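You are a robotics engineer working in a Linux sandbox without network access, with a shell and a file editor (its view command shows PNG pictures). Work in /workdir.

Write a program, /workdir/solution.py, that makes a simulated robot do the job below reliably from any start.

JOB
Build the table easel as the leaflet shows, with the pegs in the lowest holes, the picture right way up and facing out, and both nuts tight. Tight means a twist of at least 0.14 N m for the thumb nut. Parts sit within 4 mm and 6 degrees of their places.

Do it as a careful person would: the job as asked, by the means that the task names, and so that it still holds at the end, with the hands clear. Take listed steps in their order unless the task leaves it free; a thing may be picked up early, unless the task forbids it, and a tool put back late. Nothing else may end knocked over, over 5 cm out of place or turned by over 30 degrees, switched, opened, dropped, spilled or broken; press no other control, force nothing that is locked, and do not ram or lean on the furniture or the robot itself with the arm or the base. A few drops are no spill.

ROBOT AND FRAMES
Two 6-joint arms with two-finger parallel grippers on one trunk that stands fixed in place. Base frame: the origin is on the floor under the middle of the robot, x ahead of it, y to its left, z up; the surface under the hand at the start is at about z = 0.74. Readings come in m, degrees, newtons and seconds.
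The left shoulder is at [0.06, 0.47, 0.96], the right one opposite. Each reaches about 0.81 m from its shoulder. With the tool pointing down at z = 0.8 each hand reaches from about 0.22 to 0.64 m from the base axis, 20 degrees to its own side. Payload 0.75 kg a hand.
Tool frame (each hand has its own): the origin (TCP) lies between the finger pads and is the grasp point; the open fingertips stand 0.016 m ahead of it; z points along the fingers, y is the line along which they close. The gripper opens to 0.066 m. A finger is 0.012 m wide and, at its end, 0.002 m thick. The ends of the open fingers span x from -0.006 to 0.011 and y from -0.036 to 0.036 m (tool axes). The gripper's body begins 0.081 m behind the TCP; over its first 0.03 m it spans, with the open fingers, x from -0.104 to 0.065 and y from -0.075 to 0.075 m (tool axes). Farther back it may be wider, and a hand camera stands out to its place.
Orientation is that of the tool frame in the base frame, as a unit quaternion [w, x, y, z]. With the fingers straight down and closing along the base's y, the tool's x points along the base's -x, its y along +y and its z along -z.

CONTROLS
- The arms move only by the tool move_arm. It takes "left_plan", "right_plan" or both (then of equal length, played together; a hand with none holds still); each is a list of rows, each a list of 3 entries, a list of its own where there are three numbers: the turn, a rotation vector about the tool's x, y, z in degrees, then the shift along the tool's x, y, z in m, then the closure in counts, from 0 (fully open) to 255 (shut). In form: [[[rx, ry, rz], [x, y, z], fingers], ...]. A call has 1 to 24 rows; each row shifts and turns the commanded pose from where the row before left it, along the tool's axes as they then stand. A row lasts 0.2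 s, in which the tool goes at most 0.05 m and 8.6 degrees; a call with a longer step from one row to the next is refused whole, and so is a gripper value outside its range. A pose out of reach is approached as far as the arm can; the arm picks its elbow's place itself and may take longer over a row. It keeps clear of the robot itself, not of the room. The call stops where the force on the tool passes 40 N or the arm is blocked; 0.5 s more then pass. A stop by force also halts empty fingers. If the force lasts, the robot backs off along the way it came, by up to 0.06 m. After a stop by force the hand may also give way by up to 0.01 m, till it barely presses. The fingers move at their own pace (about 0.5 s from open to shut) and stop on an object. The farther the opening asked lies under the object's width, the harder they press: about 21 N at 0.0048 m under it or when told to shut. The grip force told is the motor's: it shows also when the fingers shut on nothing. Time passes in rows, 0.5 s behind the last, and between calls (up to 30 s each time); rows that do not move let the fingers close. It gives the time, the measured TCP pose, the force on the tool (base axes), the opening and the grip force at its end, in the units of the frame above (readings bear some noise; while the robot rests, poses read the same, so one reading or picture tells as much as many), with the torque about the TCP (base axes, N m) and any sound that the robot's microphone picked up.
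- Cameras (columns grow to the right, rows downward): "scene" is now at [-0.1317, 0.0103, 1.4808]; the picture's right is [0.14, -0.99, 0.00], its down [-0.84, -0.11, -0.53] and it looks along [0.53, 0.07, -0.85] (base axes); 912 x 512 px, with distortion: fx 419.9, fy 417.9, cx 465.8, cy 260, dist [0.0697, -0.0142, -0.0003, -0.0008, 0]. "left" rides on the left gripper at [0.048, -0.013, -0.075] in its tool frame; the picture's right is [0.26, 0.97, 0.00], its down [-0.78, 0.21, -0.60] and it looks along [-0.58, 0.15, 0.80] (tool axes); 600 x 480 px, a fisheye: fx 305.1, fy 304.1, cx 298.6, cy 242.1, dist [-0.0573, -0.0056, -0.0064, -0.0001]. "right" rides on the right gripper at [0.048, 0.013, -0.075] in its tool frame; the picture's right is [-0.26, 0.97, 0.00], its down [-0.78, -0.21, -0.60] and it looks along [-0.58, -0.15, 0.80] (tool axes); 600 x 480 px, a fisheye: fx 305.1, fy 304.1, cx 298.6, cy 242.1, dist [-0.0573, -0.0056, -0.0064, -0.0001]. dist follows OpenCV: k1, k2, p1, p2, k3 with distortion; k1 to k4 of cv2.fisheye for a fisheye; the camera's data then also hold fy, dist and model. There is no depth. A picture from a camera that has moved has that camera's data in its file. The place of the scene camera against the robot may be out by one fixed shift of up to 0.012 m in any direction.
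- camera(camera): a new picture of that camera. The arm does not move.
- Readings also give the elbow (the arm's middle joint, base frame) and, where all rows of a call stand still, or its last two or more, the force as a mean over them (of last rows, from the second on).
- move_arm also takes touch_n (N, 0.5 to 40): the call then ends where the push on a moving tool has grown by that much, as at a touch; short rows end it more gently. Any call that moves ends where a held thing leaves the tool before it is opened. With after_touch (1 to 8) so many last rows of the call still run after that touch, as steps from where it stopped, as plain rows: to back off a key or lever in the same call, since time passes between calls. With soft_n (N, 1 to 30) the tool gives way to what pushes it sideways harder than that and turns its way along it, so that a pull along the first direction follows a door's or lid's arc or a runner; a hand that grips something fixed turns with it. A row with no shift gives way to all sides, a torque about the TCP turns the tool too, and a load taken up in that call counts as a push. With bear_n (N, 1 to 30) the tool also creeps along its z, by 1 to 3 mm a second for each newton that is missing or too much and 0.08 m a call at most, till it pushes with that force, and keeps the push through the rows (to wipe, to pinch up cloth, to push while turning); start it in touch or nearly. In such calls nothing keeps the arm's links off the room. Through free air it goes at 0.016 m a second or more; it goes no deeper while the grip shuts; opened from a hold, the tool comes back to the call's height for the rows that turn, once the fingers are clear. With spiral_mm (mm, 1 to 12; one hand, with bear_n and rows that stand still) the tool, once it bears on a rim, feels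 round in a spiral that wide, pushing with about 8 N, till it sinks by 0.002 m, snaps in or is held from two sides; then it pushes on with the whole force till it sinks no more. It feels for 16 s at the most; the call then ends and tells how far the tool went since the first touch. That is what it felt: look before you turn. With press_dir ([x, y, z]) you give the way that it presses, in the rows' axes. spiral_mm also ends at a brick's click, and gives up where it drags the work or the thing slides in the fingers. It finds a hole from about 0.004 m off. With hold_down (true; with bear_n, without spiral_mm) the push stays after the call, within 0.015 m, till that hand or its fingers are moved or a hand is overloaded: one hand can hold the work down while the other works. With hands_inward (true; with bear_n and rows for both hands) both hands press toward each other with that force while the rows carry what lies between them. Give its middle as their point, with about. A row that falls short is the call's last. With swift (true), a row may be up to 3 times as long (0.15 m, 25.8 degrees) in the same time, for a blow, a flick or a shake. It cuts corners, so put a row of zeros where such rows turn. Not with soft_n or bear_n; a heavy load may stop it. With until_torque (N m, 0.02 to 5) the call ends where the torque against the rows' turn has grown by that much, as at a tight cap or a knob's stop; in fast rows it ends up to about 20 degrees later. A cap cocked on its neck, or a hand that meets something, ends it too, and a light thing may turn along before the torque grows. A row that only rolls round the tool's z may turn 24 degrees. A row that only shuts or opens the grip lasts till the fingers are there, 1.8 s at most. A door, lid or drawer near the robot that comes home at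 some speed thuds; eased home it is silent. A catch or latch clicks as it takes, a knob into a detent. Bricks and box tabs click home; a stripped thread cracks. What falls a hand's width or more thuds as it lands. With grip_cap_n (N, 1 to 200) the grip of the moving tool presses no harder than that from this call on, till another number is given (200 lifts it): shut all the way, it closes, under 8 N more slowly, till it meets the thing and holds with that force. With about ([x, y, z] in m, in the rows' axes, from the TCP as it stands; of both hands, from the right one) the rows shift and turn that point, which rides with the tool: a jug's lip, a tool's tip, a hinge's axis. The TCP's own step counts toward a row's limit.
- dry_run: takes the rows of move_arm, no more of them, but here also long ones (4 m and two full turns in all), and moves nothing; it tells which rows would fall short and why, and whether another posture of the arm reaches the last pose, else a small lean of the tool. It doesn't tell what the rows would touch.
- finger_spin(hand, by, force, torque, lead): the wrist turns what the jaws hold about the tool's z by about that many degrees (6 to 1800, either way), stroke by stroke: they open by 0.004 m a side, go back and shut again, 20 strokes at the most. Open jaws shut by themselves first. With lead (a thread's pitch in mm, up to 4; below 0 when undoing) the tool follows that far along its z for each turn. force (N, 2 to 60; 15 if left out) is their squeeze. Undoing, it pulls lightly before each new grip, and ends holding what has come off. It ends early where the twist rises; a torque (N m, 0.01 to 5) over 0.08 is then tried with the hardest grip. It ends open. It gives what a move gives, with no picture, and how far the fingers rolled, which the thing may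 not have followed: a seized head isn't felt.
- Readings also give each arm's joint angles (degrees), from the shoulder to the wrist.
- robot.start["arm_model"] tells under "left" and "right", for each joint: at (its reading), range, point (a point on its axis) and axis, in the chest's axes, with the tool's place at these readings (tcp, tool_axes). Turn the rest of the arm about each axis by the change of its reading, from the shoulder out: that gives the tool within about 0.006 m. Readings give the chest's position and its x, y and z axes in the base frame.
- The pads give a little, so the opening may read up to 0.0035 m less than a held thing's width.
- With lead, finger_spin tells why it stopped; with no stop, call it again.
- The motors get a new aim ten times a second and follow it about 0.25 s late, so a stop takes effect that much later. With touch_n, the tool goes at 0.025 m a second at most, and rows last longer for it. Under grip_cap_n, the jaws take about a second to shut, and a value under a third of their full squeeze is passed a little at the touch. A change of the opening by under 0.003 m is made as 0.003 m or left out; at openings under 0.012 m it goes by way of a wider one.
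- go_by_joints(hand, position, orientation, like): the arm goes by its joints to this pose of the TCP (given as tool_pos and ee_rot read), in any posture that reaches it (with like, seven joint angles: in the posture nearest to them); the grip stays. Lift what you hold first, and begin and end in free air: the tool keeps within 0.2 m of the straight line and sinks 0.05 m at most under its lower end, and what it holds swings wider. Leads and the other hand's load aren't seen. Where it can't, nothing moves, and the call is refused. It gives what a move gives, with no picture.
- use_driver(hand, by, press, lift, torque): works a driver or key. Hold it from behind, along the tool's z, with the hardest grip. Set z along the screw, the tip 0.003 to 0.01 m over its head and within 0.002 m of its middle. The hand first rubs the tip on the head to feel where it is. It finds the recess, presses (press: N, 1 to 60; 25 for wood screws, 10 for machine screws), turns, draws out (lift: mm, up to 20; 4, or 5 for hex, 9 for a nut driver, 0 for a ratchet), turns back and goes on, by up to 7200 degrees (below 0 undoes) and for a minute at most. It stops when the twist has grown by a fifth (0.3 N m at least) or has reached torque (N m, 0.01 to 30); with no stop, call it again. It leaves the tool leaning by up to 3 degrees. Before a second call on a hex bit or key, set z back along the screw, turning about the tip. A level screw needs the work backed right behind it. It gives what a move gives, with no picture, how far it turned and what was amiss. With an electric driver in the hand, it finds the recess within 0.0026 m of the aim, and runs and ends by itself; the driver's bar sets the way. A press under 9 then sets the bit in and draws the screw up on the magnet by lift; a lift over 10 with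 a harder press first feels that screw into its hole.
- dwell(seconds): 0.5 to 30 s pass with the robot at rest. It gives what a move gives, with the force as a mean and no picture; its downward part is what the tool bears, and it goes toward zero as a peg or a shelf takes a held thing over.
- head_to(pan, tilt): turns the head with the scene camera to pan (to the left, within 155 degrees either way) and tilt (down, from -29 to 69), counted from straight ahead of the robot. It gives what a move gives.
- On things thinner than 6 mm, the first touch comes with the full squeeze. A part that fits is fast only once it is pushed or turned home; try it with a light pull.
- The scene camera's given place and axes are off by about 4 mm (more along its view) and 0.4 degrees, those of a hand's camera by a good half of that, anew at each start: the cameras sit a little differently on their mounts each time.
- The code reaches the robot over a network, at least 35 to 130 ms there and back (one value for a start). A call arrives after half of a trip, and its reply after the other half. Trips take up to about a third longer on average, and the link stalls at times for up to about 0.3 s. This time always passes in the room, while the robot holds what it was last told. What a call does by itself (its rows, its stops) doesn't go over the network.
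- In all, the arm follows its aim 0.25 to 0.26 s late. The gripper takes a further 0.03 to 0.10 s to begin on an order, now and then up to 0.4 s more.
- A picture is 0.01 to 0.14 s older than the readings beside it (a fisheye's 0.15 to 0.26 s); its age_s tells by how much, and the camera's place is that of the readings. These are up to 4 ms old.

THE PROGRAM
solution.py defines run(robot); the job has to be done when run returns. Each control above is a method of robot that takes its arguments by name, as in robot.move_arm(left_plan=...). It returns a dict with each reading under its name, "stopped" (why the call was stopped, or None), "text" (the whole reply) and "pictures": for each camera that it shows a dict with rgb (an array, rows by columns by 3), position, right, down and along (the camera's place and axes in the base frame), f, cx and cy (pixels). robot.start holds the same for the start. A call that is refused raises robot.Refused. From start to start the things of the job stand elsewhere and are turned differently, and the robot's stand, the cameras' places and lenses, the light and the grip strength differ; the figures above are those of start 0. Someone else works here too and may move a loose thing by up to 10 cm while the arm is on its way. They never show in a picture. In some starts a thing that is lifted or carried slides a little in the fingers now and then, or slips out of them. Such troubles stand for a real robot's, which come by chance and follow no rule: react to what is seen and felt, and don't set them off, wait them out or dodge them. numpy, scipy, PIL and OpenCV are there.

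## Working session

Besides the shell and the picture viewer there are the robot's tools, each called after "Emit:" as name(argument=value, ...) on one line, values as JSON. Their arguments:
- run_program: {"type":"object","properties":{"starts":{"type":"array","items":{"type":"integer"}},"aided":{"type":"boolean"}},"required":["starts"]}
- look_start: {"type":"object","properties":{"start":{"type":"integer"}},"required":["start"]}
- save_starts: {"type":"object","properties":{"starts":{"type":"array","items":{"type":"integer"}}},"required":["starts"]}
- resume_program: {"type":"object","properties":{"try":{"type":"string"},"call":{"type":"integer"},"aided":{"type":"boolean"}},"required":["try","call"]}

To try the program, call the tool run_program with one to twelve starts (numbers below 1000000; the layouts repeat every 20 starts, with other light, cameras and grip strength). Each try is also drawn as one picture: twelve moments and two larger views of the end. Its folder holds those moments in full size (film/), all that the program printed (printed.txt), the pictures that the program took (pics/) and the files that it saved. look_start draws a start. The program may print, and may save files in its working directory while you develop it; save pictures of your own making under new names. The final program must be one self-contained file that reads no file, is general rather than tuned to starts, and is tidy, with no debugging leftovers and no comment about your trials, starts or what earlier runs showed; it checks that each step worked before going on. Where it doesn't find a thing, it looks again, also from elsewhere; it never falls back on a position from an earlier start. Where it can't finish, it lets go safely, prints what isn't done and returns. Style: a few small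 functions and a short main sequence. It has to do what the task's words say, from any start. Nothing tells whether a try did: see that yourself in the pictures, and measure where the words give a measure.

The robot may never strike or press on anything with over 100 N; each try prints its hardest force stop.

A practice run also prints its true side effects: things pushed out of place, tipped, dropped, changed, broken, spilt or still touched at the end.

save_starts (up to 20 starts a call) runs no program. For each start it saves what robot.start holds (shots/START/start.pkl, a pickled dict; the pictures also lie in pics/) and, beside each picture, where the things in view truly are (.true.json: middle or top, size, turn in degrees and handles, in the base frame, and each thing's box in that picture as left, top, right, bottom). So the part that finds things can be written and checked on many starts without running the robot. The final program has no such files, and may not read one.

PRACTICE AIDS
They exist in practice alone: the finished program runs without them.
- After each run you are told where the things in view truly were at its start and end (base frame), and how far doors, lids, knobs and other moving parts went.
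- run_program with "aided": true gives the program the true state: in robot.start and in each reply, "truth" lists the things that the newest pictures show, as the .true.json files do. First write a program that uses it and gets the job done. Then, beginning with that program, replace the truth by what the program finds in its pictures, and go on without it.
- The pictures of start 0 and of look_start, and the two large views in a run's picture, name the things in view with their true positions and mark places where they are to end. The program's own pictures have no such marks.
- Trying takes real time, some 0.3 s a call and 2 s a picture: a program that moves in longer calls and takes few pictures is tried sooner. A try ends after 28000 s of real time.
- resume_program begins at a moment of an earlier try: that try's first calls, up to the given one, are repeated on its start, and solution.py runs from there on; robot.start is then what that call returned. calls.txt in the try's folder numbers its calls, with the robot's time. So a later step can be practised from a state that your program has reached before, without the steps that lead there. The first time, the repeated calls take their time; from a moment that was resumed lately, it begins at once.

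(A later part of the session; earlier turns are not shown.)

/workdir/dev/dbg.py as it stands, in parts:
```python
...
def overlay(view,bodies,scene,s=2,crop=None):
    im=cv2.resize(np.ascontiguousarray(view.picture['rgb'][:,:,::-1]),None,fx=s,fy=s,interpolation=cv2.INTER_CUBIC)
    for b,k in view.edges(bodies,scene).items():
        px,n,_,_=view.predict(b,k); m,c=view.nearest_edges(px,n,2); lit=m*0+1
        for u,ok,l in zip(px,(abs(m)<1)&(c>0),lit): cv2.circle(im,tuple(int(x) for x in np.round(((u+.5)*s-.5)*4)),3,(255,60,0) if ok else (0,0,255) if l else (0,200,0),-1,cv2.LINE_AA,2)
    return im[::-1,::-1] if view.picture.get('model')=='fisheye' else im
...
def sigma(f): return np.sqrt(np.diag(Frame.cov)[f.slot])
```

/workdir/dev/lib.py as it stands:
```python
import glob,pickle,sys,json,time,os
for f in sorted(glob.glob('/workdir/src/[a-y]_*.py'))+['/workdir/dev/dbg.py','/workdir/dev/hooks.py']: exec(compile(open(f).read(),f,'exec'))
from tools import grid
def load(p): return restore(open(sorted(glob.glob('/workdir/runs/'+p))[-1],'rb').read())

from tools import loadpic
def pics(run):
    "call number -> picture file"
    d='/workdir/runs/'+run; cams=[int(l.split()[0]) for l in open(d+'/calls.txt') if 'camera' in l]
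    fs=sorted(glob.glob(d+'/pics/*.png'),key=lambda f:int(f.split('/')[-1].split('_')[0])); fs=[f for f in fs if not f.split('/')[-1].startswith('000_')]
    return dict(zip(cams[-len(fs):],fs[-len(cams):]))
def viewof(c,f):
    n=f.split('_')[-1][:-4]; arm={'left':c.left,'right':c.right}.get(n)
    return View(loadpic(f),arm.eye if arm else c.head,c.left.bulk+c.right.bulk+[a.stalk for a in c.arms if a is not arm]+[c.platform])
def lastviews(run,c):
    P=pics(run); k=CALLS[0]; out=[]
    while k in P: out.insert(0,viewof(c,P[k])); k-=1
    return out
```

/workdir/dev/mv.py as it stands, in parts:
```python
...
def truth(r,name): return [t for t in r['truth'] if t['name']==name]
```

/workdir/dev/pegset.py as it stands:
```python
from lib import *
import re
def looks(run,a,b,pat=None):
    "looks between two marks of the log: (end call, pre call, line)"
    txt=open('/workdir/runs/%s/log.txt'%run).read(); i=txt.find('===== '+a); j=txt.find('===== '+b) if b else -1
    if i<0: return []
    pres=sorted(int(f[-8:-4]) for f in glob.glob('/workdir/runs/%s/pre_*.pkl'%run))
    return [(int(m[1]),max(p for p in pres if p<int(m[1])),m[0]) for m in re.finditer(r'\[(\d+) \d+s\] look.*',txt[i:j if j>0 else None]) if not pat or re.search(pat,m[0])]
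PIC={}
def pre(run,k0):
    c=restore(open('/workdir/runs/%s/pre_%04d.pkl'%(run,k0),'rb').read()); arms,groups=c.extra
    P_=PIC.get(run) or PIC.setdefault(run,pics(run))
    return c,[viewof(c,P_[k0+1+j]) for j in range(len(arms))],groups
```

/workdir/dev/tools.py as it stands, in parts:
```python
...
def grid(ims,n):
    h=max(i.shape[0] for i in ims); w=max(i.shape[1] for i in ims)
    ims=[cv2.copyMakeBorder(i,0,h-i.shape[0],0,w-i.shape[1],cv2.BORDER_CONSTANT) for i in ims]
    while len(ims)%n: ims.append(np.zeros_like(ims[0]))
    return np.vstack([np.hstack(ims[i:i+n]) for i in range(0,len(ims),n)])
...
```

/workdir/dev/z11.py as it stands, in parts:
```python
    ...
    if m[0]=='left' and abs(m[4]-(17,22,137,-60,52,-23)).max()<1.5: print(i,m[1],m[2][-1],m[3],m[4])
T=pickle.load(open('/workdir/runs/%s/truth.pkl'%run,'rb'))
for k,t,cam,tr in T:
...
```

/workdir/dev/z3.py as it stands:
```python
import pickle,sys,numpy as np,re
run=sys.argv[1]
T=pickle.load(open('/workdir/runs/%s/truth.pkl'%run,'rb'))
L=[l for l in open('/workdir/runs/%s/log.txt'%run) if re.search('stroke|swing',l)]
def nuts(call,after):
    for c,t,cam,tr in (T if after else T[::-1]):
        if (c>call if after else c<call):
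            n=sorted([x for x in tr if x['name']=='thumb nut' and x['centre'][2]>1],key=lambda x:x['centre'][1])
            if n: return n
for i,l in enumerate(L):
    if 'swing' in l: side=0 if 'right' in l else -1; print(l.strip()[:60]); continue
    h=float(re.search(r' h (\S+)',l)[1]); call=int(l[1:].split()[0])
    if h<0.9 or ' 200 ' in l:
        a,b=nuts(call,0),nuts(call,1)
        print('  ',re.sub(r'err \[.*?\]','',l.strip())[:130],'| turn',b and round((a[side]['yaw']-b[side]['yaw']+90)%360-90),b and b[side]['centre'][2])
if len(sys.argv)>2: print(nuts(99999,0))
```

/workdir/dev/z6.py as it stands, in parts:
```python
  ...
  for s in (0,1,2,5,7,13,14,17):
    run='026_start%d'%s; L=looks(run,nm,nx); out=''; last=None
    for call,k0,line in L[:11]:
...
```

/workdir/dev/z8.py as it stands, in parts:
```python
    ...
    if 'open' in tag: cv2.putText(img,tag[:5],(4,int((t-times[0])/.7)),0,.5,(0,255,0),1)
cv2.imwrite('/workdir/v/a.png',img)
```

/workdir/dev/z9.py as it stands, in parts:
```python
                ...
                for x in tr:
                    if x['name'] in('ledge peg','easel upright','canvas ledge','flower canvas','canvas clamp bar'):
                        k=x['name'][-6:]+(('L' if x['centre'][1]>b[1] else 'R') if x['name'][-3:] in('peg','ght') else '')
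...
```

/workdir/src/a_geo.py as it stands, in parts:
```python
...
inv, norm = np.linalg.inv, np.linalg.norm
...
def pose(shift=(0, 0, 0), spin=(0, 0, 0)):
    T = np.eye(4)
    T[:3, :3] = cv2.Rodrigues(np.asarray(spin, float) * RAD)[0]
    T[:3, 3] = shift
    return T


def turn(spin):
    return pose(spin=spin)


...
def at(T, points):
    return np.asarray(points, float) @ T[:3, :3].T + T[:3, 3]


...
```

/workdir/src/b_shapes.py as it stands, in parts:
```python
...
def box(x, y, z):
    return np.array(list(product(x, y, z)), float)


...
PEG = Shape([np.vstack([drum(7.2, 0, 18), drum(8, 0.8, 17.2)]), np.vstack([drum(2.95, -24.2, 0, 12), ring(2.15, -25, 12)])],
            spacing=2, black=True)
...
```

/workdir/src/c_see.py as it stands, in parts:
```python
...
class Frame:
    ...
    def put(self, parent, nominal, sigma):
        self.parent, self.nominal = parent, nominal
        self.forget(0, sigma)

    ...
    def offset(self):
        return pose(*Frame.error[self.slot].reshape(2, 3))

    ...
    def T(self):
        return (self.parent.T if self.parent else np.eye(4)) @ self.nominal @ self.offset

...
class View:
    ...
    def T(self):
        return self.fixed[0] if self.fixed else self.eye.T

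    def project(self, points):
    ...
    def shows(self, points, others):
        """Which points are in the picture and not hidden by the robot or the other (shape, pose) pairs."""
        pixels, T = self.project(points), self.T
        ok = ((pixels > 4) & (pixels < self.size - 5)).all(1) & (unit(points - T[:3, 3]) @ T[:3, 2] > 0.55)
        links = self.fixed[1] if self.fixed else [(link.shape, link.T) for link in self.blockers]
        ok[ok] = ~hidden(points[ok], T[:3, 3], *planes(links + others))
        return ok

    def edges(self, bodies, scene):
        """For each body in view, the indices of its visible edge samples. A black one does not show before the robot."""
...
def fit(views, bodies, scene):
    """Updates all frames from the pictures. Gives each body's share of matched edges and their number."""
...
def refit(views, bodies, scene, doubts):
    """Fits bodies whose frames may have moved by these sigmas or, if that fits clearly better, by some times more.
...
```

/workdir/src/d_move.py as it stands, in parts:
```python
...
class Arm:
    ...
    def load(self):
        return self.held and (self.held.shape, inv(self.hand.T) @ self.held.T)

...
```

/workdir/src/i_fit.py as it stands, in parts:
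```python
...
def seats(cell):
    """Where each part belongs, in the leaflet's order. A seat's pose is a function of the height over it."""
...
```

```bash
cd /workdir/runs; sed -n 1160,1200p 026_start0/calls.txt | awk '{printf "%s %.1f %s | ", $1, $2-p, $4; p=$2}'; echo; grep "=====" 026_start0/log.txt 026_start7/log.txt | cut -c1-100; cd ../dev; for s in 0 7 14 17; do python z3.py 026_start$s; done | cut -c1-190
```

```text
1160 1979.1 move_arm | 1161 5.4 move_arm | 1162 1.3 move_arm | 1163 0.9 move_arm | 1164 0.1 camera | 1165 1.8 move_arm | 1166 0.9 move_arm | 1167 0.8 move_arm | 1168 0.9 move_arm | 1169 1.6 move_arm | 1170 5.5 move_arm | 1171 1.0 move_arm | 1172 0.9 move_arm | 1173 1.0 move_arm | 1174 5.5 move_arm | 1175 1.5 move_arm | 1176 0.9 move_arm | 1177 0.1 camera | 1178 1.9 move_arm | 1179 0.9 move_arm | 1180 0.9 move_arm | 1181 0.9 move_arm | 1182 0.8 move_arm | 1183 1.7 move_arm | 1184 5.4 move_arm | 1185 1.1 move_arm | 1186 0.8 move_arm | 1187 1.1 move_arm | 1188 0.1 camera | 1189 5.5 move_arm | 1190 1.2 move_arm | 1191 1.1 move_arm | 1192 0.1 camera | 1193 1.9 move_arm | 1194 0.9 move_arm | 1195 0.8 move_arm | 1196 1.1 move_arm | 1197 0.8 move_arm | 1198 2.1 move_arm | 1199 5.4 move_arm | 1200 1.1 move_arm | 
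026_start0/log.txt:[82 216s] ===== pot Mon Dec 28 08:59:00 2026 cpu 53 rss 287
026_start0/log.txt:[130 278s] ===== up0 Mon Dec 28 09:00:36 2026 cpu 66 rss 287
026_start0/log.txt:[187 357s] ===== up1 Mon Dec 28 09:02:44 2026 cpu 83 rss 287
026_start0/log.txt:[248 456s] ===== peg0 Mon Dec 28 09:05:25 2026 cpu 108 rss 287
026_start0/log.txt:[315 552s] ===== peg1 Mon Dec 28 09:08:16 2026 cpu 131 rss 287
026_start0/log.txt:[378 648s] ===== ledge Mon Dec 28 09:10:52 2026 cpu 151 rss 287
026_start0/log.txt:[486 837s] ===== canvas Mon Dec 28 09:15:44 2026 cpu 190 rss 296
026_start0/log.txt:[551 934s] ===== clamp Mon Dec 28 09:18:07 2026 cpu 206 rss 296
026_start0/log.txt:[611 1028s] ===== rail Mon Dec 28 09:20:29 2026 cpu 227 rss 296
026_start0/log.txt:[698 1179s] ===== nut0 Mon Dec 28 09:24:00 2026 cpu 257 rss 296
026_start0/log.txt:[1048 1782s] ===== nut1 Mon Dec 28 09:39:22 2026 cpu 296 rss 296
026_start7/log.txt:[69 176s] ===== pot Mon Dec 28 08:58:13 2026 cpu 50 rss 314
026_start7/log.txt:[122 240s] ===== up0 Mon Dec 28 08:59:56 2026 cpu 64 rss 314
026_start7/log.txt:[226 373s] ===== up1 Mon Dec 28 09:03:19 2026 cpu 85 rss 314
026_start7/log.txt:[287 454s] ===== peg0 Mon Dec 28 09:05:22 2026 cpu 103 rss 314
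026_start7/log.txt:[348 543s] ===== peg1 Mon Dec 28 09:07:47 2026 cpu 124 rss 314
026_start7/log.txt:[426 643s] ===== ledge Mon Dec 28 09:10:57 2026 cpu 151 rss 314
026_start7/log.txt:[559 868s] ===== canvas Mon Dec 28 09:16:49 2026 cpu 212 rss 314
026_start7/log.txt:[615 949s] ===== clamp Mon Dec 28 09:18:54 2026 cpu 230 rss 314
026_start7/log.txt:[685 1036s] ===== rail Mon Dec 28 09:21:07 2026 cpu 248 rss 314
026_start7/log.txt:[762 1130s] ===== nut0 Mon Dec 28 09:23:46 2026 cpu 271 rss 314
026_start7/log.txt:[1162 1753s] ===== nut1 Mon Dec 28 09:39:07 2026 cpu 311 rss 314
[756 1289s] swing right 25 [np.float64(0.15309882110825435)]
   [1003 1715s] stroke 8 w 25.8  [ 0.2   0.03 -4.53] twist 0.22 7.8 h 0.53 base [29.77 -0.09 -0.21] | turn 105 1.029
   [1017 1739s] stroke 8 w 26.1  [ 0.67 -0.06 -4.41] twist 0.16 7.2 h 0.35 base [29.83 -0.14 -0.18] | turn 48 1.029
   [1030 1761s] stroke 8 w 26.1  [ 0.62 -0.39 -4.31] twist 0.27 7.7 h 0.25 base [29.82 -0.1  -0.22] | turn 33 1.029
   [1044 1777s] stroke 200 w 26.1  [ 1.01 -0.21 -2.04] twist 0.47 20.6 h 0.16 base [29.07 -0.08  0.1 ] | turn 1 1.03
[1110 1891s] swing left 25 [np.float64(0.08068883589060735)]
   [1399 2383s] stroke 200 w 25.5  [ 0.6  -0.83 -2.12] twist 0.26 20.7 h 0.71 base [30.65 -0.64 -0.1 ] | turn 0 1.029
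   [1407 2392s] stroke 200 w 25.5  [ 0.56  0.04 -1.18] twist 0.20 21.1 h 0.64 base [30.71 -0.41 -0.14] | turn 0 1.029
[1450 2480s] swing left 25 [np.float64(0.07026200295354486)]
   [1463 2503s] stroke 8 w 25.5  [-2.26 -4.48 -1.89] twist 0.14 7.9 h 0.56 base [35.58  9.09  4.14] | turn 0 1.029
   [1472 2514s] stroke 200 w 26.7  [ 0.57 -0.75 -2.05] twist 0.14 21.4 h 0.52 base [34.96 10.55  4.03] | turn 2 1.029
   [1483 2527s] stroke 200 w 27.0  [ 0.36 -1.91 -2.09] twist 0.16 20.8 h 0.53 base [35.04 10.71  4.03] | turn 2 1.029
   [1499 2551s] stroke 8 w 10.1  [-2.77 -3.72 -2.94] twist 0.03 3.5 h 0.53 base [35.68  9.38  4.19] | turn -4 1.029
[1533 2621s] swing left 25 [np.float64(0.08847693961072031)]
   [1542 2640s] stroke 8 w 26.1  [-1.9  -3.81 -3.05] twist 0.13 5.6 h 0.32 base [41.01 19.94  8.66] | turn 0 1.029
   [1557 2665s] stroke 8 w 18.3  [-2.82 -4.87 -2.89] twist 0.15 7.8 h 0.44 base [40.84 19.95  8.64] | turn -1 1.029
   [1571 2681s] stroke 200 w 26.7  [ 0.45 -1.05 -1.97] twist 0.38 20.7 h 0.38 base [43.83 28.59 11.26] | turn 15 1.029
[855 1282s] swing right 23 [np.float64(0.12153546765016579)]
   [1117 1692s] stroke 8 w 25.8  [-1.03  2.87 -4.44] twist 0.20 8.4 h 0.55 base [36.72 -3.28 -0.2 ] | turn 90 1.03
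   [1133 1715s] stroke 8 w 25.5  [ 2.62 -1.66 -2.98] twist 0.20 9.1 h 0.35 base [37.14 -3.07 -0.15] | turn 90 1.029
   [1148 1737s] stroke 8 w 25.5  [ 1.76 -2.81 -4.26] twist 0.23 6.3 h -0.07 base [37.16 -3.88 -0.  ] | turn 30 1.029
   [1158 1748s] stroke 200 w 25.1  [-0.51  1.54 -0.52] twist 0.54 33.1 h -0.01 base [37.16 -4.25  0.15] | turn 13 1.029
[1233 1871s] swing left 16 [np.float64(0.14512981040273112)]
   [1561 2342s] stroke 8 w 25.5  [ 1.34 -0.96 -0.28] twist 0.18 7.7 h 0.78 base [38.44 -1.98  0.  ] | turn 61 1.03
   [1573 2359s] stroke 8 w 27.4  [ 1.1  -0.41 -3.44] twist 0.27 8.6 h 0.67 base [38.42 -1.9   0.1 ] | turn 74 1.03
   [1584 2371s] stroke 200 w 26.6  [ 1.37  0.42 -1.11] twist 0.19 32.9 h 0.63 base [37.69 -1.85  0.46] | turn 30 1.03
   [1596 2382s] stroke 200 w 25.1  [ 0.59 -0.91 -0.37] twist 0.15 33.4 h 0.52 base [37.34 -2.18  0.29] | turn 29 1.03
   [1605 2397s] stroke 8 w 27.4  [1.28 0.43 0.25] twist 0.18 8.9 h 0.34 base [37.58 -2.3   0.51] | turn 75 1.03
   [1615 2413s] stroke 8 w 25.8  [ 0.65  0.49 -1.94] twist 0.22 6.5 h 0.22 base [37.88 -2.2   0.3 ] | turn 61 1.029
   [1628 2431s] stroke 8 w 27.0  [ 0.41  0.58 -2.82] twist -0.05 6.6 h -0.01 base [37.77 -2.19  0.17] | turn 56 1.029
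   [1638 2447s] stroke 8 w 25.8  [-1.8  -3.86 -5.06] twist 0.07 6.2 h -0.21 base [37.77 -1.99  0.24] | turn 4 1.029
   [1652 2466s] stroke 8 w 25.5  [-2.09 -4.12 -4.83] twist 0.24 5.7 h -0.28 base [37.64 -1.84  0.16] | turn 2 1.03
   [1661 2482s] stroke 8 w 27.4  [ 1.7  -0.56 -3.45] twist 0.25 5.9 h -0.27 base [37.18 -0.62  0.42] | turn 0 1.029
   [1671 2491s] stroke 200 w 25.8  [ 1.5  -0.05 -0.13] twist 0.67 33.1 h -0.20 base [37.03 -1.24  0.46] | turn 22 1.029
[939 1487s] swing right 23 [np.float64(0.18765649448610824)]
   [1182 1888s] stroke 8 w 27.5  [-0.14  1.32 -1.65] twist 0.11 6.8 h 0.79 base [45.52  1.33  2.88] | turn 108 1.03
   [1196 1910s] stroke 8 w 26.2  [ 0.89  0.42 -1.49] twist 0.21 7.9 h 0.55 base [45.6   1.18  3.03] | turn 114 1.03
   [1209 1931s] stroke 8 w 26.0  [ 0.49 -0.98 -1.74] twist 0.18 7.0 h 0.19 base [45.59  1.15  3.04] | turn 93 1.029
   [1220 1951s] stroke 8 w 26.5  [ 3.04 -1.22 -4.6 ] twist 0.19 8.0 h -0.04 base [45.72  0.79  3.15] | turn 30 1.029
   [1232 1973s] stroke 8 w 26.7  [ 3.47 -0.85 -3.78] twist 0.27 7.9 h -0.07 base [45.29  1.2   2.78] | turn 1 1.03
   [1244 1986s] stroke 200 w 25.5  [ 1.96  0.54 -0.21] twist 0.61 25.6 h -0.04 base [45.25  0.92  2.33] | turn 12 1.029
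[1310 2092s] swing left 25 [np.float64(0.14389970018801904)]
   [1592 2560s] stroke 200 w 25.3  [ 1.05 -1.25 -1.11] twist 0.51 26.1 h 0.61 base [46.01  0.01  3.35] | turn 16 1.029
[837 1418s] swing right 25 [np.float64(0.14167386589520195)]
   [1102 1875s] stroke 8 w 27.4  [ 2.24 -2.31 -4.75] twist 0.31 7.6 h 0.62 base [35.15 -0.55 -0.66] | turn 87 1.029
   [1114 1887s] stroke 200 w 26.3  [ 1.58 -1.37  0.02] twist 0.52 32.5 h 0.15 base [35.66 -1.25 -0.34] | turn 2 1.03
[1206 2056s] swing left 22 [np.float64(0.1701408031222421)]
   [1448 2466s] stroke 8 w 27.0  [-0.1  -1.53 -2.89] twist 0.20 8.0 h 0.74 base [35.81 -0.35 -0.81] | turn 101 1.03
   [1460 2486s] stroke 8 w 27.4  [ 1.37  0.13 -2.26] twist 0.24 9.4 h 0.52 base [35.56 -0.37 -0.83] | turn 105 1.029
   [1472 2506s] stroke 8 w 27.0  [-0.33 -1.95 -5.39] twist 0.20 5.1 h 0.25 base [35.91 -0.41 -0.88] | turn 30 1.029
   [1482 2524s] stroke 8 w 24.4  [-2.36 -3.68 -3.82] twist 0.22 7.2 h 0.09 base [35.9  -0.36 -0.72] | turn 2 1.029
   [1495 2545s] stroke 8 w 26.3  [ 0.03 -3.34 -5.23] twist 0.39 8.5 h 0.04 base [37.11  1.97  0.39] | turn 0 1.029
   [1505 2557s] stroke 200 w 26.3  [ 1.53  0.01 -0.46] twist 0.67 32.8 h -0.08 base [39.09  4.84  1.63] | turn 20 1.029
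```

```bash
cd /workdir/dev; export OMP_NUM_THREADS=1; cat > z13.py <<'E'
from pegset import *
out=[]
def truepeg(T,call,k):
    for c_,t,cam,tr in sorted(T,key=lambda e:abs(e[0]-call)):
        ups=sorted([x for x in tr if x['name']=='easel upright'],key=lambda x:x['centre'][1])
        if len(ups)<2: continue
        a,b=(np.array(u['centre'][:2]) for u in ups); y=(b-a)/np.linalg.norm(b-a); x=np.array([y[1],-y[0]])
        for p in tr:
            d=np.array(p['centre'][:2])-(a,b)[k]
            if p['name']=='ledge peg' and abs(d@y)<0.006: return -(d@x)*1000-16
for s in (0,1,2,5,7,13,14,17):
    run='026_start%d'%s; T=pickle.load(open('/workdir/runs/%s/truth.pkl'%run,'rb'))
    k1=int(glob.glob('/workdir/runs/%s/snap_*_tight.pkl'%run)[0].split('_')[-2])
    pres=sorted(p for p in (int(f[-8:-4]) for f in glob.glob('/workdir/runs/%s/pre_*.pkl'%run)) if p>k1)
    for k0 in pres[:2]:
        c,views,groups=pre(run,k0)
        for p in c.pegs: p.shape=PEG
        for g in groups:
            if g[0][0].shape is not PEG: refit(views,[b for b in g[0] if b.shape is not PEG],c.scene,g[1])
        line_=''
        for k,p in enumerate(c.pegs):
            p.put(p.parent,inv(p.parent.T)@seats(c)[p].pose(6)@turn(Y*-3),0)
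            sh=refit(views,[p],c.scene,[(p,(0.3,0.3,5,1,1,0))])
            line_+=' | true %.1f est %.1f sd %.1f share %.2f n %s'%(truepeg(T,k0,k),offset(c,p)[2,3],sigma(p)[2],sh,[len(v.edges([p],c.scene).get(p,())) for v in views])
            if k==0:
                for v in views:
                    u=np.clip(v.project(at(p.T,Z*9)[None])[0],50,v.size-50).astype(int); o=overlay(v,c.pegs+c.uprights,c.scene,2.2)[::-1,::-1]
                    out.append(np.ascontiguousarray((255*(o[int((u[1]-50)*2.2):,int((u[0]-50)*2.2):][:220,:220][::-1,::-1]/255.)**.7).astype(np.uint8)))
        print(s,k0,line_)
cv2.imwrite('/workdir/v/a.png',grid(out,8))
E
python z13.py
```

```text
0 1587  | true 14.6 est 15.2 sd 0.3 share 0.49 n [29, 29] | true 0.3 est 1.4 sd 0.2 share 0.83 n [15, 16]
0 1603  | true 14.6 est 21.8 sd 0.9 share 0.76 n [0, 36] | true 0.3 est 6.0 sd 5.0 share 0.44 n [5, 0]
1 1658  | true 9.1 est 10.5 sd 1.4 share 0.76 n [0, 32] | true 0.0 est 2.3 sd 0.2 share 0.72 n [5, 30]
1 1672  | true 9.1 est 9.6 sd 0.1 share 0.80 n [52, 33] | true 0.0 est 0.8 sd 0.2 share 0.78 n [31, 0]
2 1456  | true 1.0 est 1.6 sd 0.3 share 0.80 n [24, 21] | true 0.0 est 1.4 sd 0.2 share 0.76 n [24, 21]
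2 1472  | true 1.0 est 1.5 sd 0.3 share 0.64 n [9, 32] | true 0.0 est 6.0 sd 5.0 share 0.60 n [0, 0]
5 1996  | true 20.2 est 6.0 sd 5.0 share 0.41 n [17, 18] | true 0.1 est 0.9 sd 0.2 share 0.80 n [23, 38]
7 1689  | true 15.0 est -1.0 sd 0.5 share 0.56 n [12, 0] | true -0.0 est 1.1 sd 0.2 share 0.62 n [11, 11]
7 1703  | true 15.0 est 15.0 sd 0.2 share 0.86 n [56, 34] | true -0.0 est 0.2 sd 0.4 share 0.75 n [41, 0]
13 1738  | true 1.0 est 0.8 sd 0.3 share 0.80 n [32, 33] | true 1.0 est 1.0 sd 0.2 share 0.85 n [28, 27]
13 1754  | true 1.0 est 1.0 sd 0.2 share 0.76 n [53, 37] | true 1.0 est 1.1 sd 0.2 share 0.62 n [24, 35]
14 1609  | true 10.0 est 10.7 sd 0.2 share 0.75 n [20, 53] | true 0.0 est 1.2 sd 0.2 share 0.69 n [11, 56]
14 1625  | true 10.0 est 10.5 sd 0.2 share 0.77 n [53, 40] | true 0.0 est 1.2 sd 0.1 share 0.68 n [53, 45]
17 1522  | true 7.0 est 12.5 sd 2.5 share 0.50 n [0, 32] | true 1.0 est -2.4 sd 0.2 share 0.76 n [10, 18]
17 1536  | true 7.0 est 7.7 sd 0.2 share 0.74 n [33, 40] | true 1.0 est 7.9 sd 0.5 share 0.64 n [15, 0]
```

View /workdir/v/a.png

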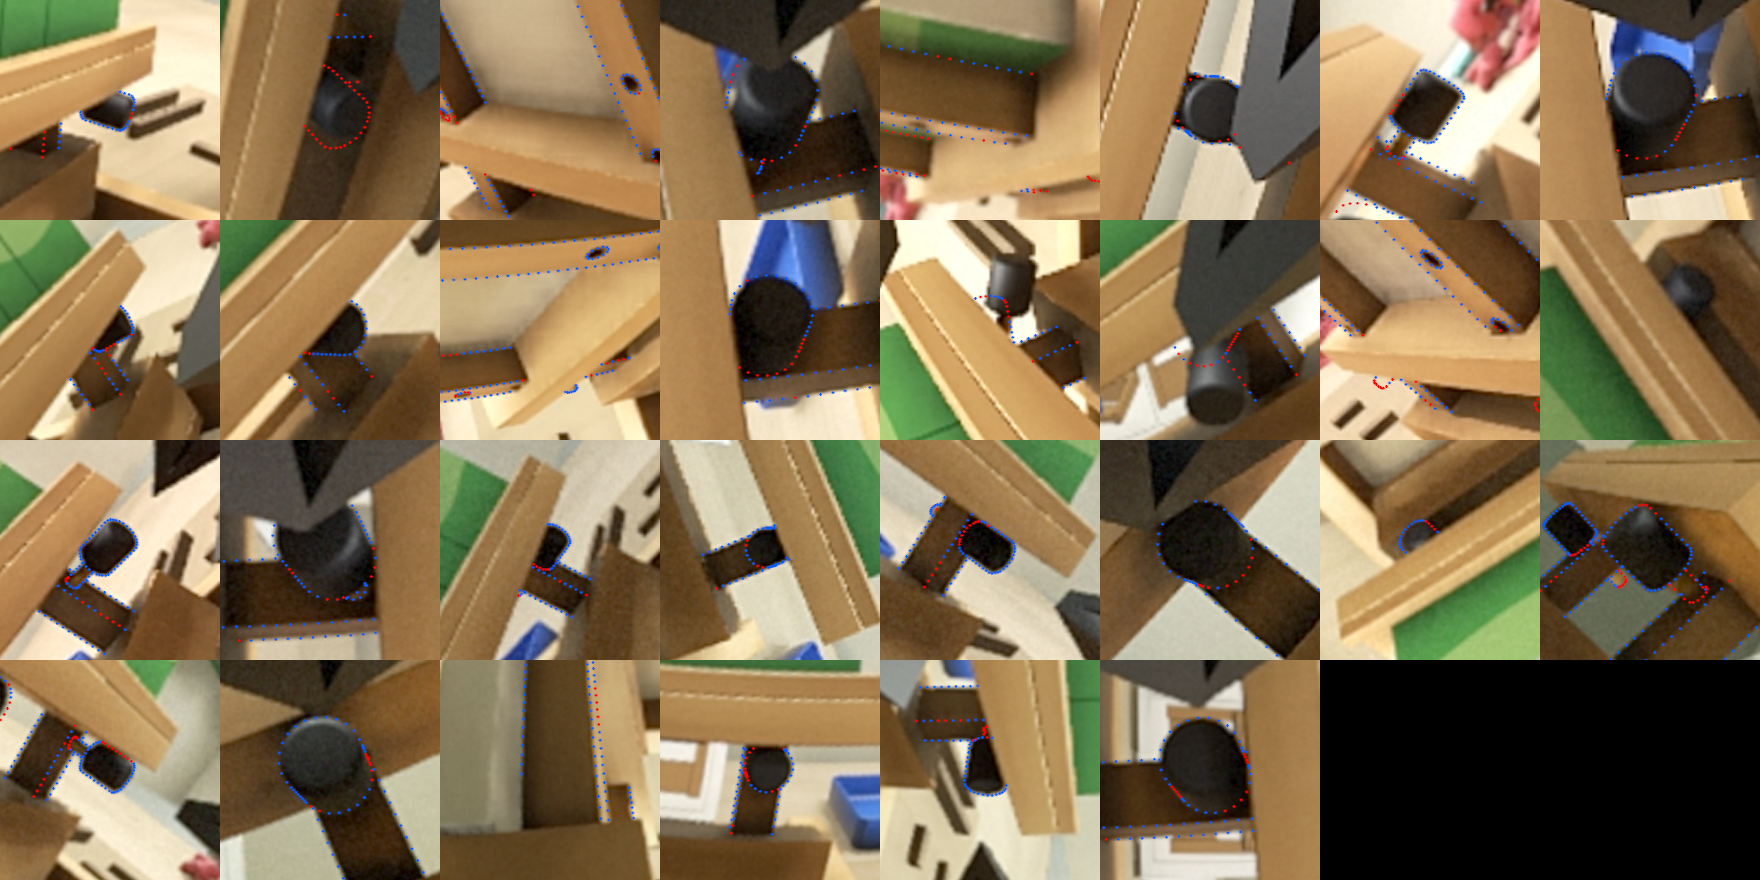

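```bash
cd /workdir/dev; export OMP_NUM_THREADS=1; cat > z14.py <<'E'
from pegset import *
out=[]
for s in (0,1,2,3,5,7,13,14,15,17):
    run='026_start%d'%s
    k1=int(glob.glob('/workdir/runs/%s/snap_*_survey.pkl'%run)[0].split('_')[-2])
    pres=sorted(p for p in (int(f[-8:-4]) for f in glob.glob('/workdir/runs/%s/pre_*.pkl'%run)) if p<k1)
    best=None
    for k0 in pres[-4:]:
        c,views,groups=pre(run,k0); v=views[0]
        for g in groups: refit(views,g[0],c.scene,g[1])
        fit(views,c.scene,c.scene)
        pts=box([-7.6],np.arange(89,-89,-1.),np.arange(127,0,-1.)); P_=at(c.canvas.T,pts)
        ok=v.shows(P_,[(b.shape,b.T) for b in c.scene])
        im=cv2.remap(v.picture['rgb'][:,:,::-1].copy(),v.project(P_).reshape(178,127,2).transpose(1,0,2).astype(np.float32).copy(),None,cv2.INTER_LINEAR)
        out.append(im*ok.reshape(178,127).T[...,None])
cv2.imwrite('/workdir/v/a.png',grid(out,8))
E
python z14.py
```

```text
(no output)
```

View /workdir/v/a.png

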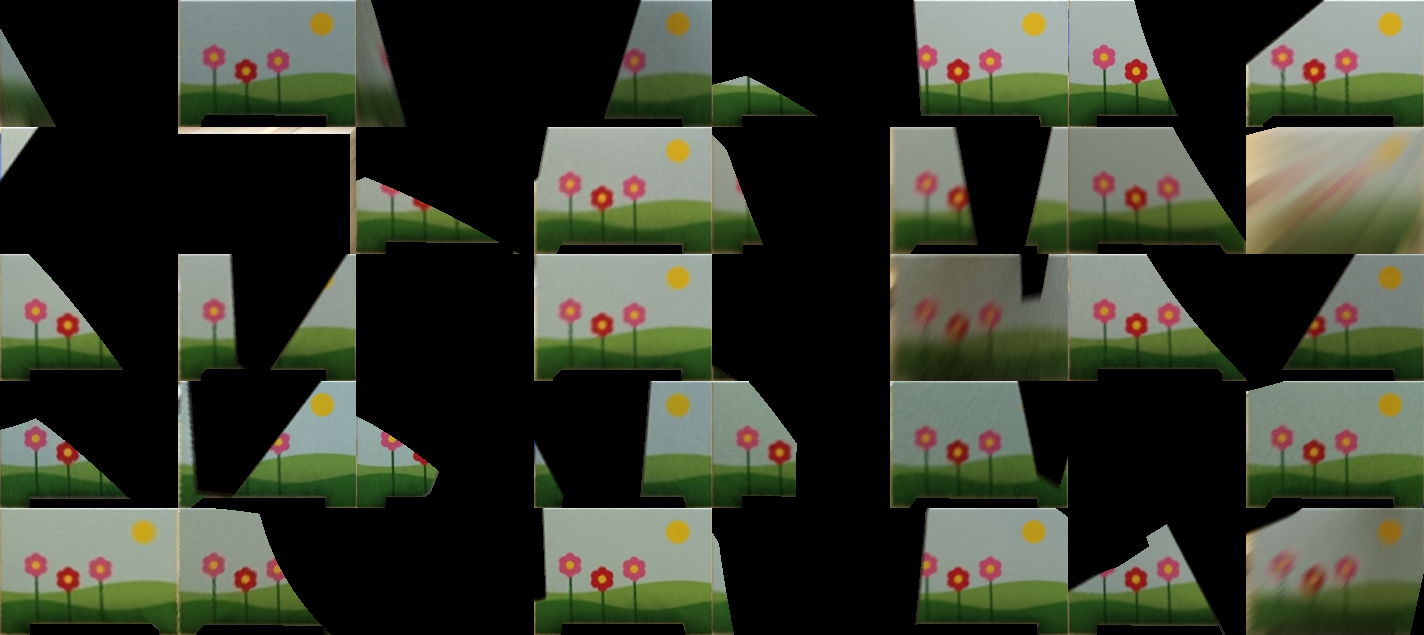

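```bash
cd /workdir/src; wc -l *.py; cat a_geo.py b_shapes.py
```

```text
  101 a_geo.py
   96 b_shapes.py
  245 c_see.py
  228 d_move.py
   88 e_world.py
  108 f_find.py
  105 g_plan.py
  131 h_hand.py
  185 i_fit.py
  121 j_nut.py
   69 k_main.py
 1477 total
"""Builds the table easel with two arms.

Lengths are in mm and angles in degrees. Every part, link and camera is a Frame whose pose is
refined by matching its model's edges to the pictures; this also calibrates the arms.
"""
from collections import namedtuple
from contextlib import suppress
from functools import cached_property
from itertools import groupby, product

import cv2
import numpy as np
from scipy.spatial import ConvexHull
from scipy.spatial.transform import Rotation

inv, norm = np.linalg.inv, np.linalg.norm
X, Y, Z = np.eye(3)
RAD = np.pi / 180
rng = np.random.default_rng(0)


class Trouble(Exception):
    """A step did not work."""


# ---------------------------------------------------------------- geometry

def pose(shift=(0, 0, 0), spin=(0, 0, 0)):
    T = np.eye(4)
    T[:3, :3] = cv2.Rodrigues(np.asarray(spin, float) * RAD)[0]
    T[:3, 3] = shift
    return T


def turn(spin):
    return pose(spin=spin)


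def spin_of(T):
    return Rotation.from_matrix(T[:3, :3]).as_rotvec() / RAD


def at(T, points):
    return np.asarray(points, float) @ T[:3, :3].T + T[:3, 3]


def unit(v):
    return v / norm(v, axis=-1, keepdims=True)


def aimed(origin, z, y):
    """The pose at origin with this z axis and a y axis as near as can be to the given one."""
    T = pose(origin)
    z = unit(np.asarray(z, float))
    x = unit(np.cross(y, z))
    T[:3, :3] = np.c_[x, np.cross(z, x), z]
    return T


def line(A, B, pace):
    """Poses on the straight way from A to B, at most pace mm (or half as many degrees) apart."""
    spin, shift = spin_of(inv(A) @ B), B[:3, 3] - A[:3, 3]
    n = int(max(norm(shift), 2 * norm(spin)) / pace) + 1
    return [pose(shift * k / n) @ A @ turn(spin * k / n) for k in range(1, n + 1)]


# ---------------------------------------------------------------- kinematics

LINKS = [((0, 0, 0), Z), ((0, 0, 0), Y), ((59.55, 0, 300), Y), ((0, 0, 300), Z), ((0, 0, 0), Y), ((0, 0, 199.7), Z)]
LOW, HIGH = np.array([[-120, -60, 8, -168, 10, -168], [120, 66, 150, 168, 121, 168]], float)


def chain(shoulder, q):
    """The poses of an arm's six links; the last is the tool."""
    poses = [shoulder]
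    for (offset, axis), angle in zip(LINKS, q):
        poses.append(poses[-1] @ pose(offset, axis * angle))
    return poses[1:]


def jacobian(poses, point):
    """How a point of the tool shifts, and how the tool turns, with each joint."""
    axes = np.array([T[:3, :3] @ axis for T, (_, axis) in zip(poses, LINKS)])
    return np.cross(axes, [point - T[:3, 3] for T in poses]).T * RAD, axes.T


def inverse(T):
    """Joint angles (elbow up, wrist unflipped) for a tool pose in the shoulder's frame, or None."""
    (upper, _), (fore, _), (hand, _) = LINKS[2], LINKS[3], LINKS[5]
    wrist, a, b = T[:3, 3] - hand[2] * T[:3, 2], norm(upper), fore[2]
    cosine = (wrist @ wrist - a * a - b * b) / (2 * a * b)
    if abs(cosine) > 1:
        return None
    bend, crank = np.arccos(cosine), np.arctan2(upper[0], upper[2])
    lean = np.arctan2(np.hypot(*wrist[:2]), wrist[2]) - np.arctan2(b * np.sin(bend), a + b * cosine)
    q = np.array([np.arctan2(wrist[1], wrist[0]), lean - crank, bend + crank]) / RAD
    R = (turn(Z * q[0]) @ turn(Y * (q[1] + q[2]))).T @ T
    wrist = np.arctan2([R[1, 2], np.hypot(R[0, 2], R[1, 2]), R[2, 1]], [R[0, 2], R[2, 2], -R[2, 0]])
    return np.r_[q, wrist / RAD]


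# ---------------------------------------------------------------- shapes

def box(x, y, z):
    return np.array(list(product(x, y, z)), float)


def ring(radius, z, n=24):
    angle = (np.arange(n) + 0.5) * 2 * np.pi / n
    return np.c_[radius * np.cos(angle), radius * np.sin(angle), np.full(n, z)]


def drum(radius, z0, z1, n=24):
    return np.vstack([ring(radius, z0, n), ring(radius, z1, n)])


def square(side, z):
    return ring(side / 2 ** 0.5, z, 4)


def pair(points, y=60):
    return [points + Y * y, points - Y * y]


class Shape:
    """Convex solids and the outlines of their holes, sampled along the edges. Of a black shape only the contour shows."""

    def __init__(self, solids, holes=(), spacing=3.0, black=False):
        self.solids, self.black, edges = [], black, []
        for corners in solids:
            hull = ConvexHull(corners)
            self.solids.append(np.unique(hull.equations.round(4), axis=0))
            for f, g in ((f, g) for f, row in enumerate(hull.neighbors) for g in row if g > f):
                ends = corners[np.intersect1d(hull.simplices[f], hull.simplices[g])]
                if hull.equations[f, :3] @ hull.equations[g, :3] < 0.999:
                    edges.append((*ends, *hull.equations[[f, g], :3], 0))
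        for rim in holes:
            normal = unit(np.cross(rim[1] - rim[0], rim[2] - rim[1]))
            edges += [(a, b, normal, normal, 1) for a, b in zip(rim, np.roll(rim, 1, 0))]
        samples = []
        for a, b, left, right, hole in edges:
            n = max(1, round(norm(b - a) * (1 + hole) / spacing))
            samples += [(a + (b - a) * (k + 0.5) / n, unit(b - a), left, right, X * hole) for k in range(n)]
        self.points, self.along, self.left, self.right, hole = np.array(samples).transpose(1, 0, 2)
        self.hole = hole[:, 0] > 0
        self.rounded = ((self.left * self.right).sum(1) > 0.8) & ~self.hole | black
        self.bare = sum((self.points @ s[:, :3].T + s[:, 3]).max(1) < 0.2 for s in self.solids) == 1
        self.corners = np.vstack(solids)
        self.probes = np.vstack([self.points[::2], self.corners])
        self.middle = (self.corners.min(0) + self.corners.max(0)) / 2

    def outline(self, eye):
        """Which samples lie on an edge that faces the eye."""
        sight = unit(eye - self.points)
        a, b = (sight * self.left).sum(1), (sight * self.right).sum(1)
        return self.bare & np.where(self.rounded, a * b < 0, np.maximum(a, b) > 0.02 + 0.23 * self.hole)


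def finger(side, levels):
    """A piece of a finger from its cross sections (z, x range, y range)."""
    return np.vstack([box(x, np.multiply(y, side), [z]) for z, x, y in levels])


BEAM = pose((16.3, 0, 51.4), Y * 8)
MORTISE_DEPTH, PEG_HOLE, SHOULDER, STUD_TIP = 37.1, 66.8, 250.4, 272.0
BASE = Shape(pair(box((-115, 115), (-10, 10), (0, 29.3)), 100.2)
             + [box((-110, -50), (-90.2, 90.2), (2, 20.7)), box((85.6, 110), (-90.2, 90.2), (4.5, 23.4)),
                at(BEAM, box((-20, 20), (-90.2, 90.2), (-45.5, 0)))],
             [ring(23.4, 20.7) - X * 80] + [at(BEAM, rim) for rim in pair(square(16.9, 0))])
UPRIGHT = Shape([np.vstack([square(16, 0), square(16, 238.4), square(9.6, SHOULDER)]), drum(2.9, SHOULDER, STUD_TIP, 12)],
                [at(pose(Z * (PEG_HOLE + 25 * k), Y * face), ring(3.2, 8, 12)) for k in range(3) for face in (90, -90)])
PEG = Shape([np.vstack([drum(7.2, 0, 18), drum(8, 0.8, 17.2)]), np.vstack([drum(2.95, -24.2, 0, 12), ring(2.15, -25, 12)])],
            spacing=2, black=True)
LEDGE = Shape([box((-36.8, 16.2), (-105, 105), (0, 16)), box((-36.8, -30.4), (-105, 105), (16, 25))],
              pair(square(17.5, 16)) + pair(square(17.5, 0)[::-1]))
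CLAMP = Shape([box((-33, 16), (-85, 85), (0, 13.5)), box((-33, -27), (-85, 85), (-6.5, 0))],
              pair(square(17.5, 13.5)) + pair(square(17.5, 0)[::-1]))
RAIL = Shape([box((-11, 11), (-80, 80), (0, 12))], pair(ring(4.2, 12, 12)) + pair(ring(4.2, 0, 12)[::-1]))
CANVAS = Shape([box((-7.5, 7.5), (-89, 89), (0, 127))])
NUT = Shape([drum(13.9, 5, 15), drum(8.1, 0, 5)], [ring(3.25, 15, 12), ring(3.25, 0, 12)[::-1]], spacing=2)
POT = Shape([np.vstack([ring(21.1, 0), ring(23.3, 46)])])
BOARD = Shape([box((-160, 160), (-400, 400), (-9, 0)), box((37, 53), (265, 365), (0.5, 40))]
              + [box((x - 6, x + 6), (145, 235), (0.5, 12)) for x in (60, -80)]
              + [box((x - 3.8, x + 3.8), (-325, -205), (0.5, 14)) for x in (112.3, 137.7)]
              + [rest - Y * 265 for rest in pair(box((45.7, 74.3), (-6, 6), (0.5, 9)), 35)], spacing=5)
TIP, KNUCKLE = (16.4, (-1.4, 9.1), (0, 0.6)), (-38, (-20.2, 19.7), (5.1, 25.3))
FINGERS = [Shape([finger(side, [TIP, KNUCKLE])]) for side in (1, -1)]
KNUCKLES = [Shape([finger(side, [KNUCKLE, (-46, (-24, 27), (5, 28)), (-60, (-26, 29), (6, 28))]),
                   finger(side, [(-60, (-18, 20), (5.5, 26)), (-74, (-18, 20), (5.5, 26))])], spacing=8) for side in (1, -1)]
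PALM = Shape([box((-24, 27), (-76, 76), (-106, -74)), drum(38, -232, -106, 8),
              np.vstack([box([-90], (-28, 28), [-91]), box([-108], (-28, 28), (-108, -125)),
                         box((-75, -25), (-28, 28), [-142]), box([-25], (-28, 28), [-106])])], spacing=10)
STALK = Shape([box((27, 64), (-11, 11), (-94, -68))], spacing=8)
UPPER_ARM = Shape([box((-30, 60), (-30, 30), (0, 320))], spacing=20)
FOREARM = Shape([box((-28, 28), (-32, 32), (0, 300))], spacing=15)
```

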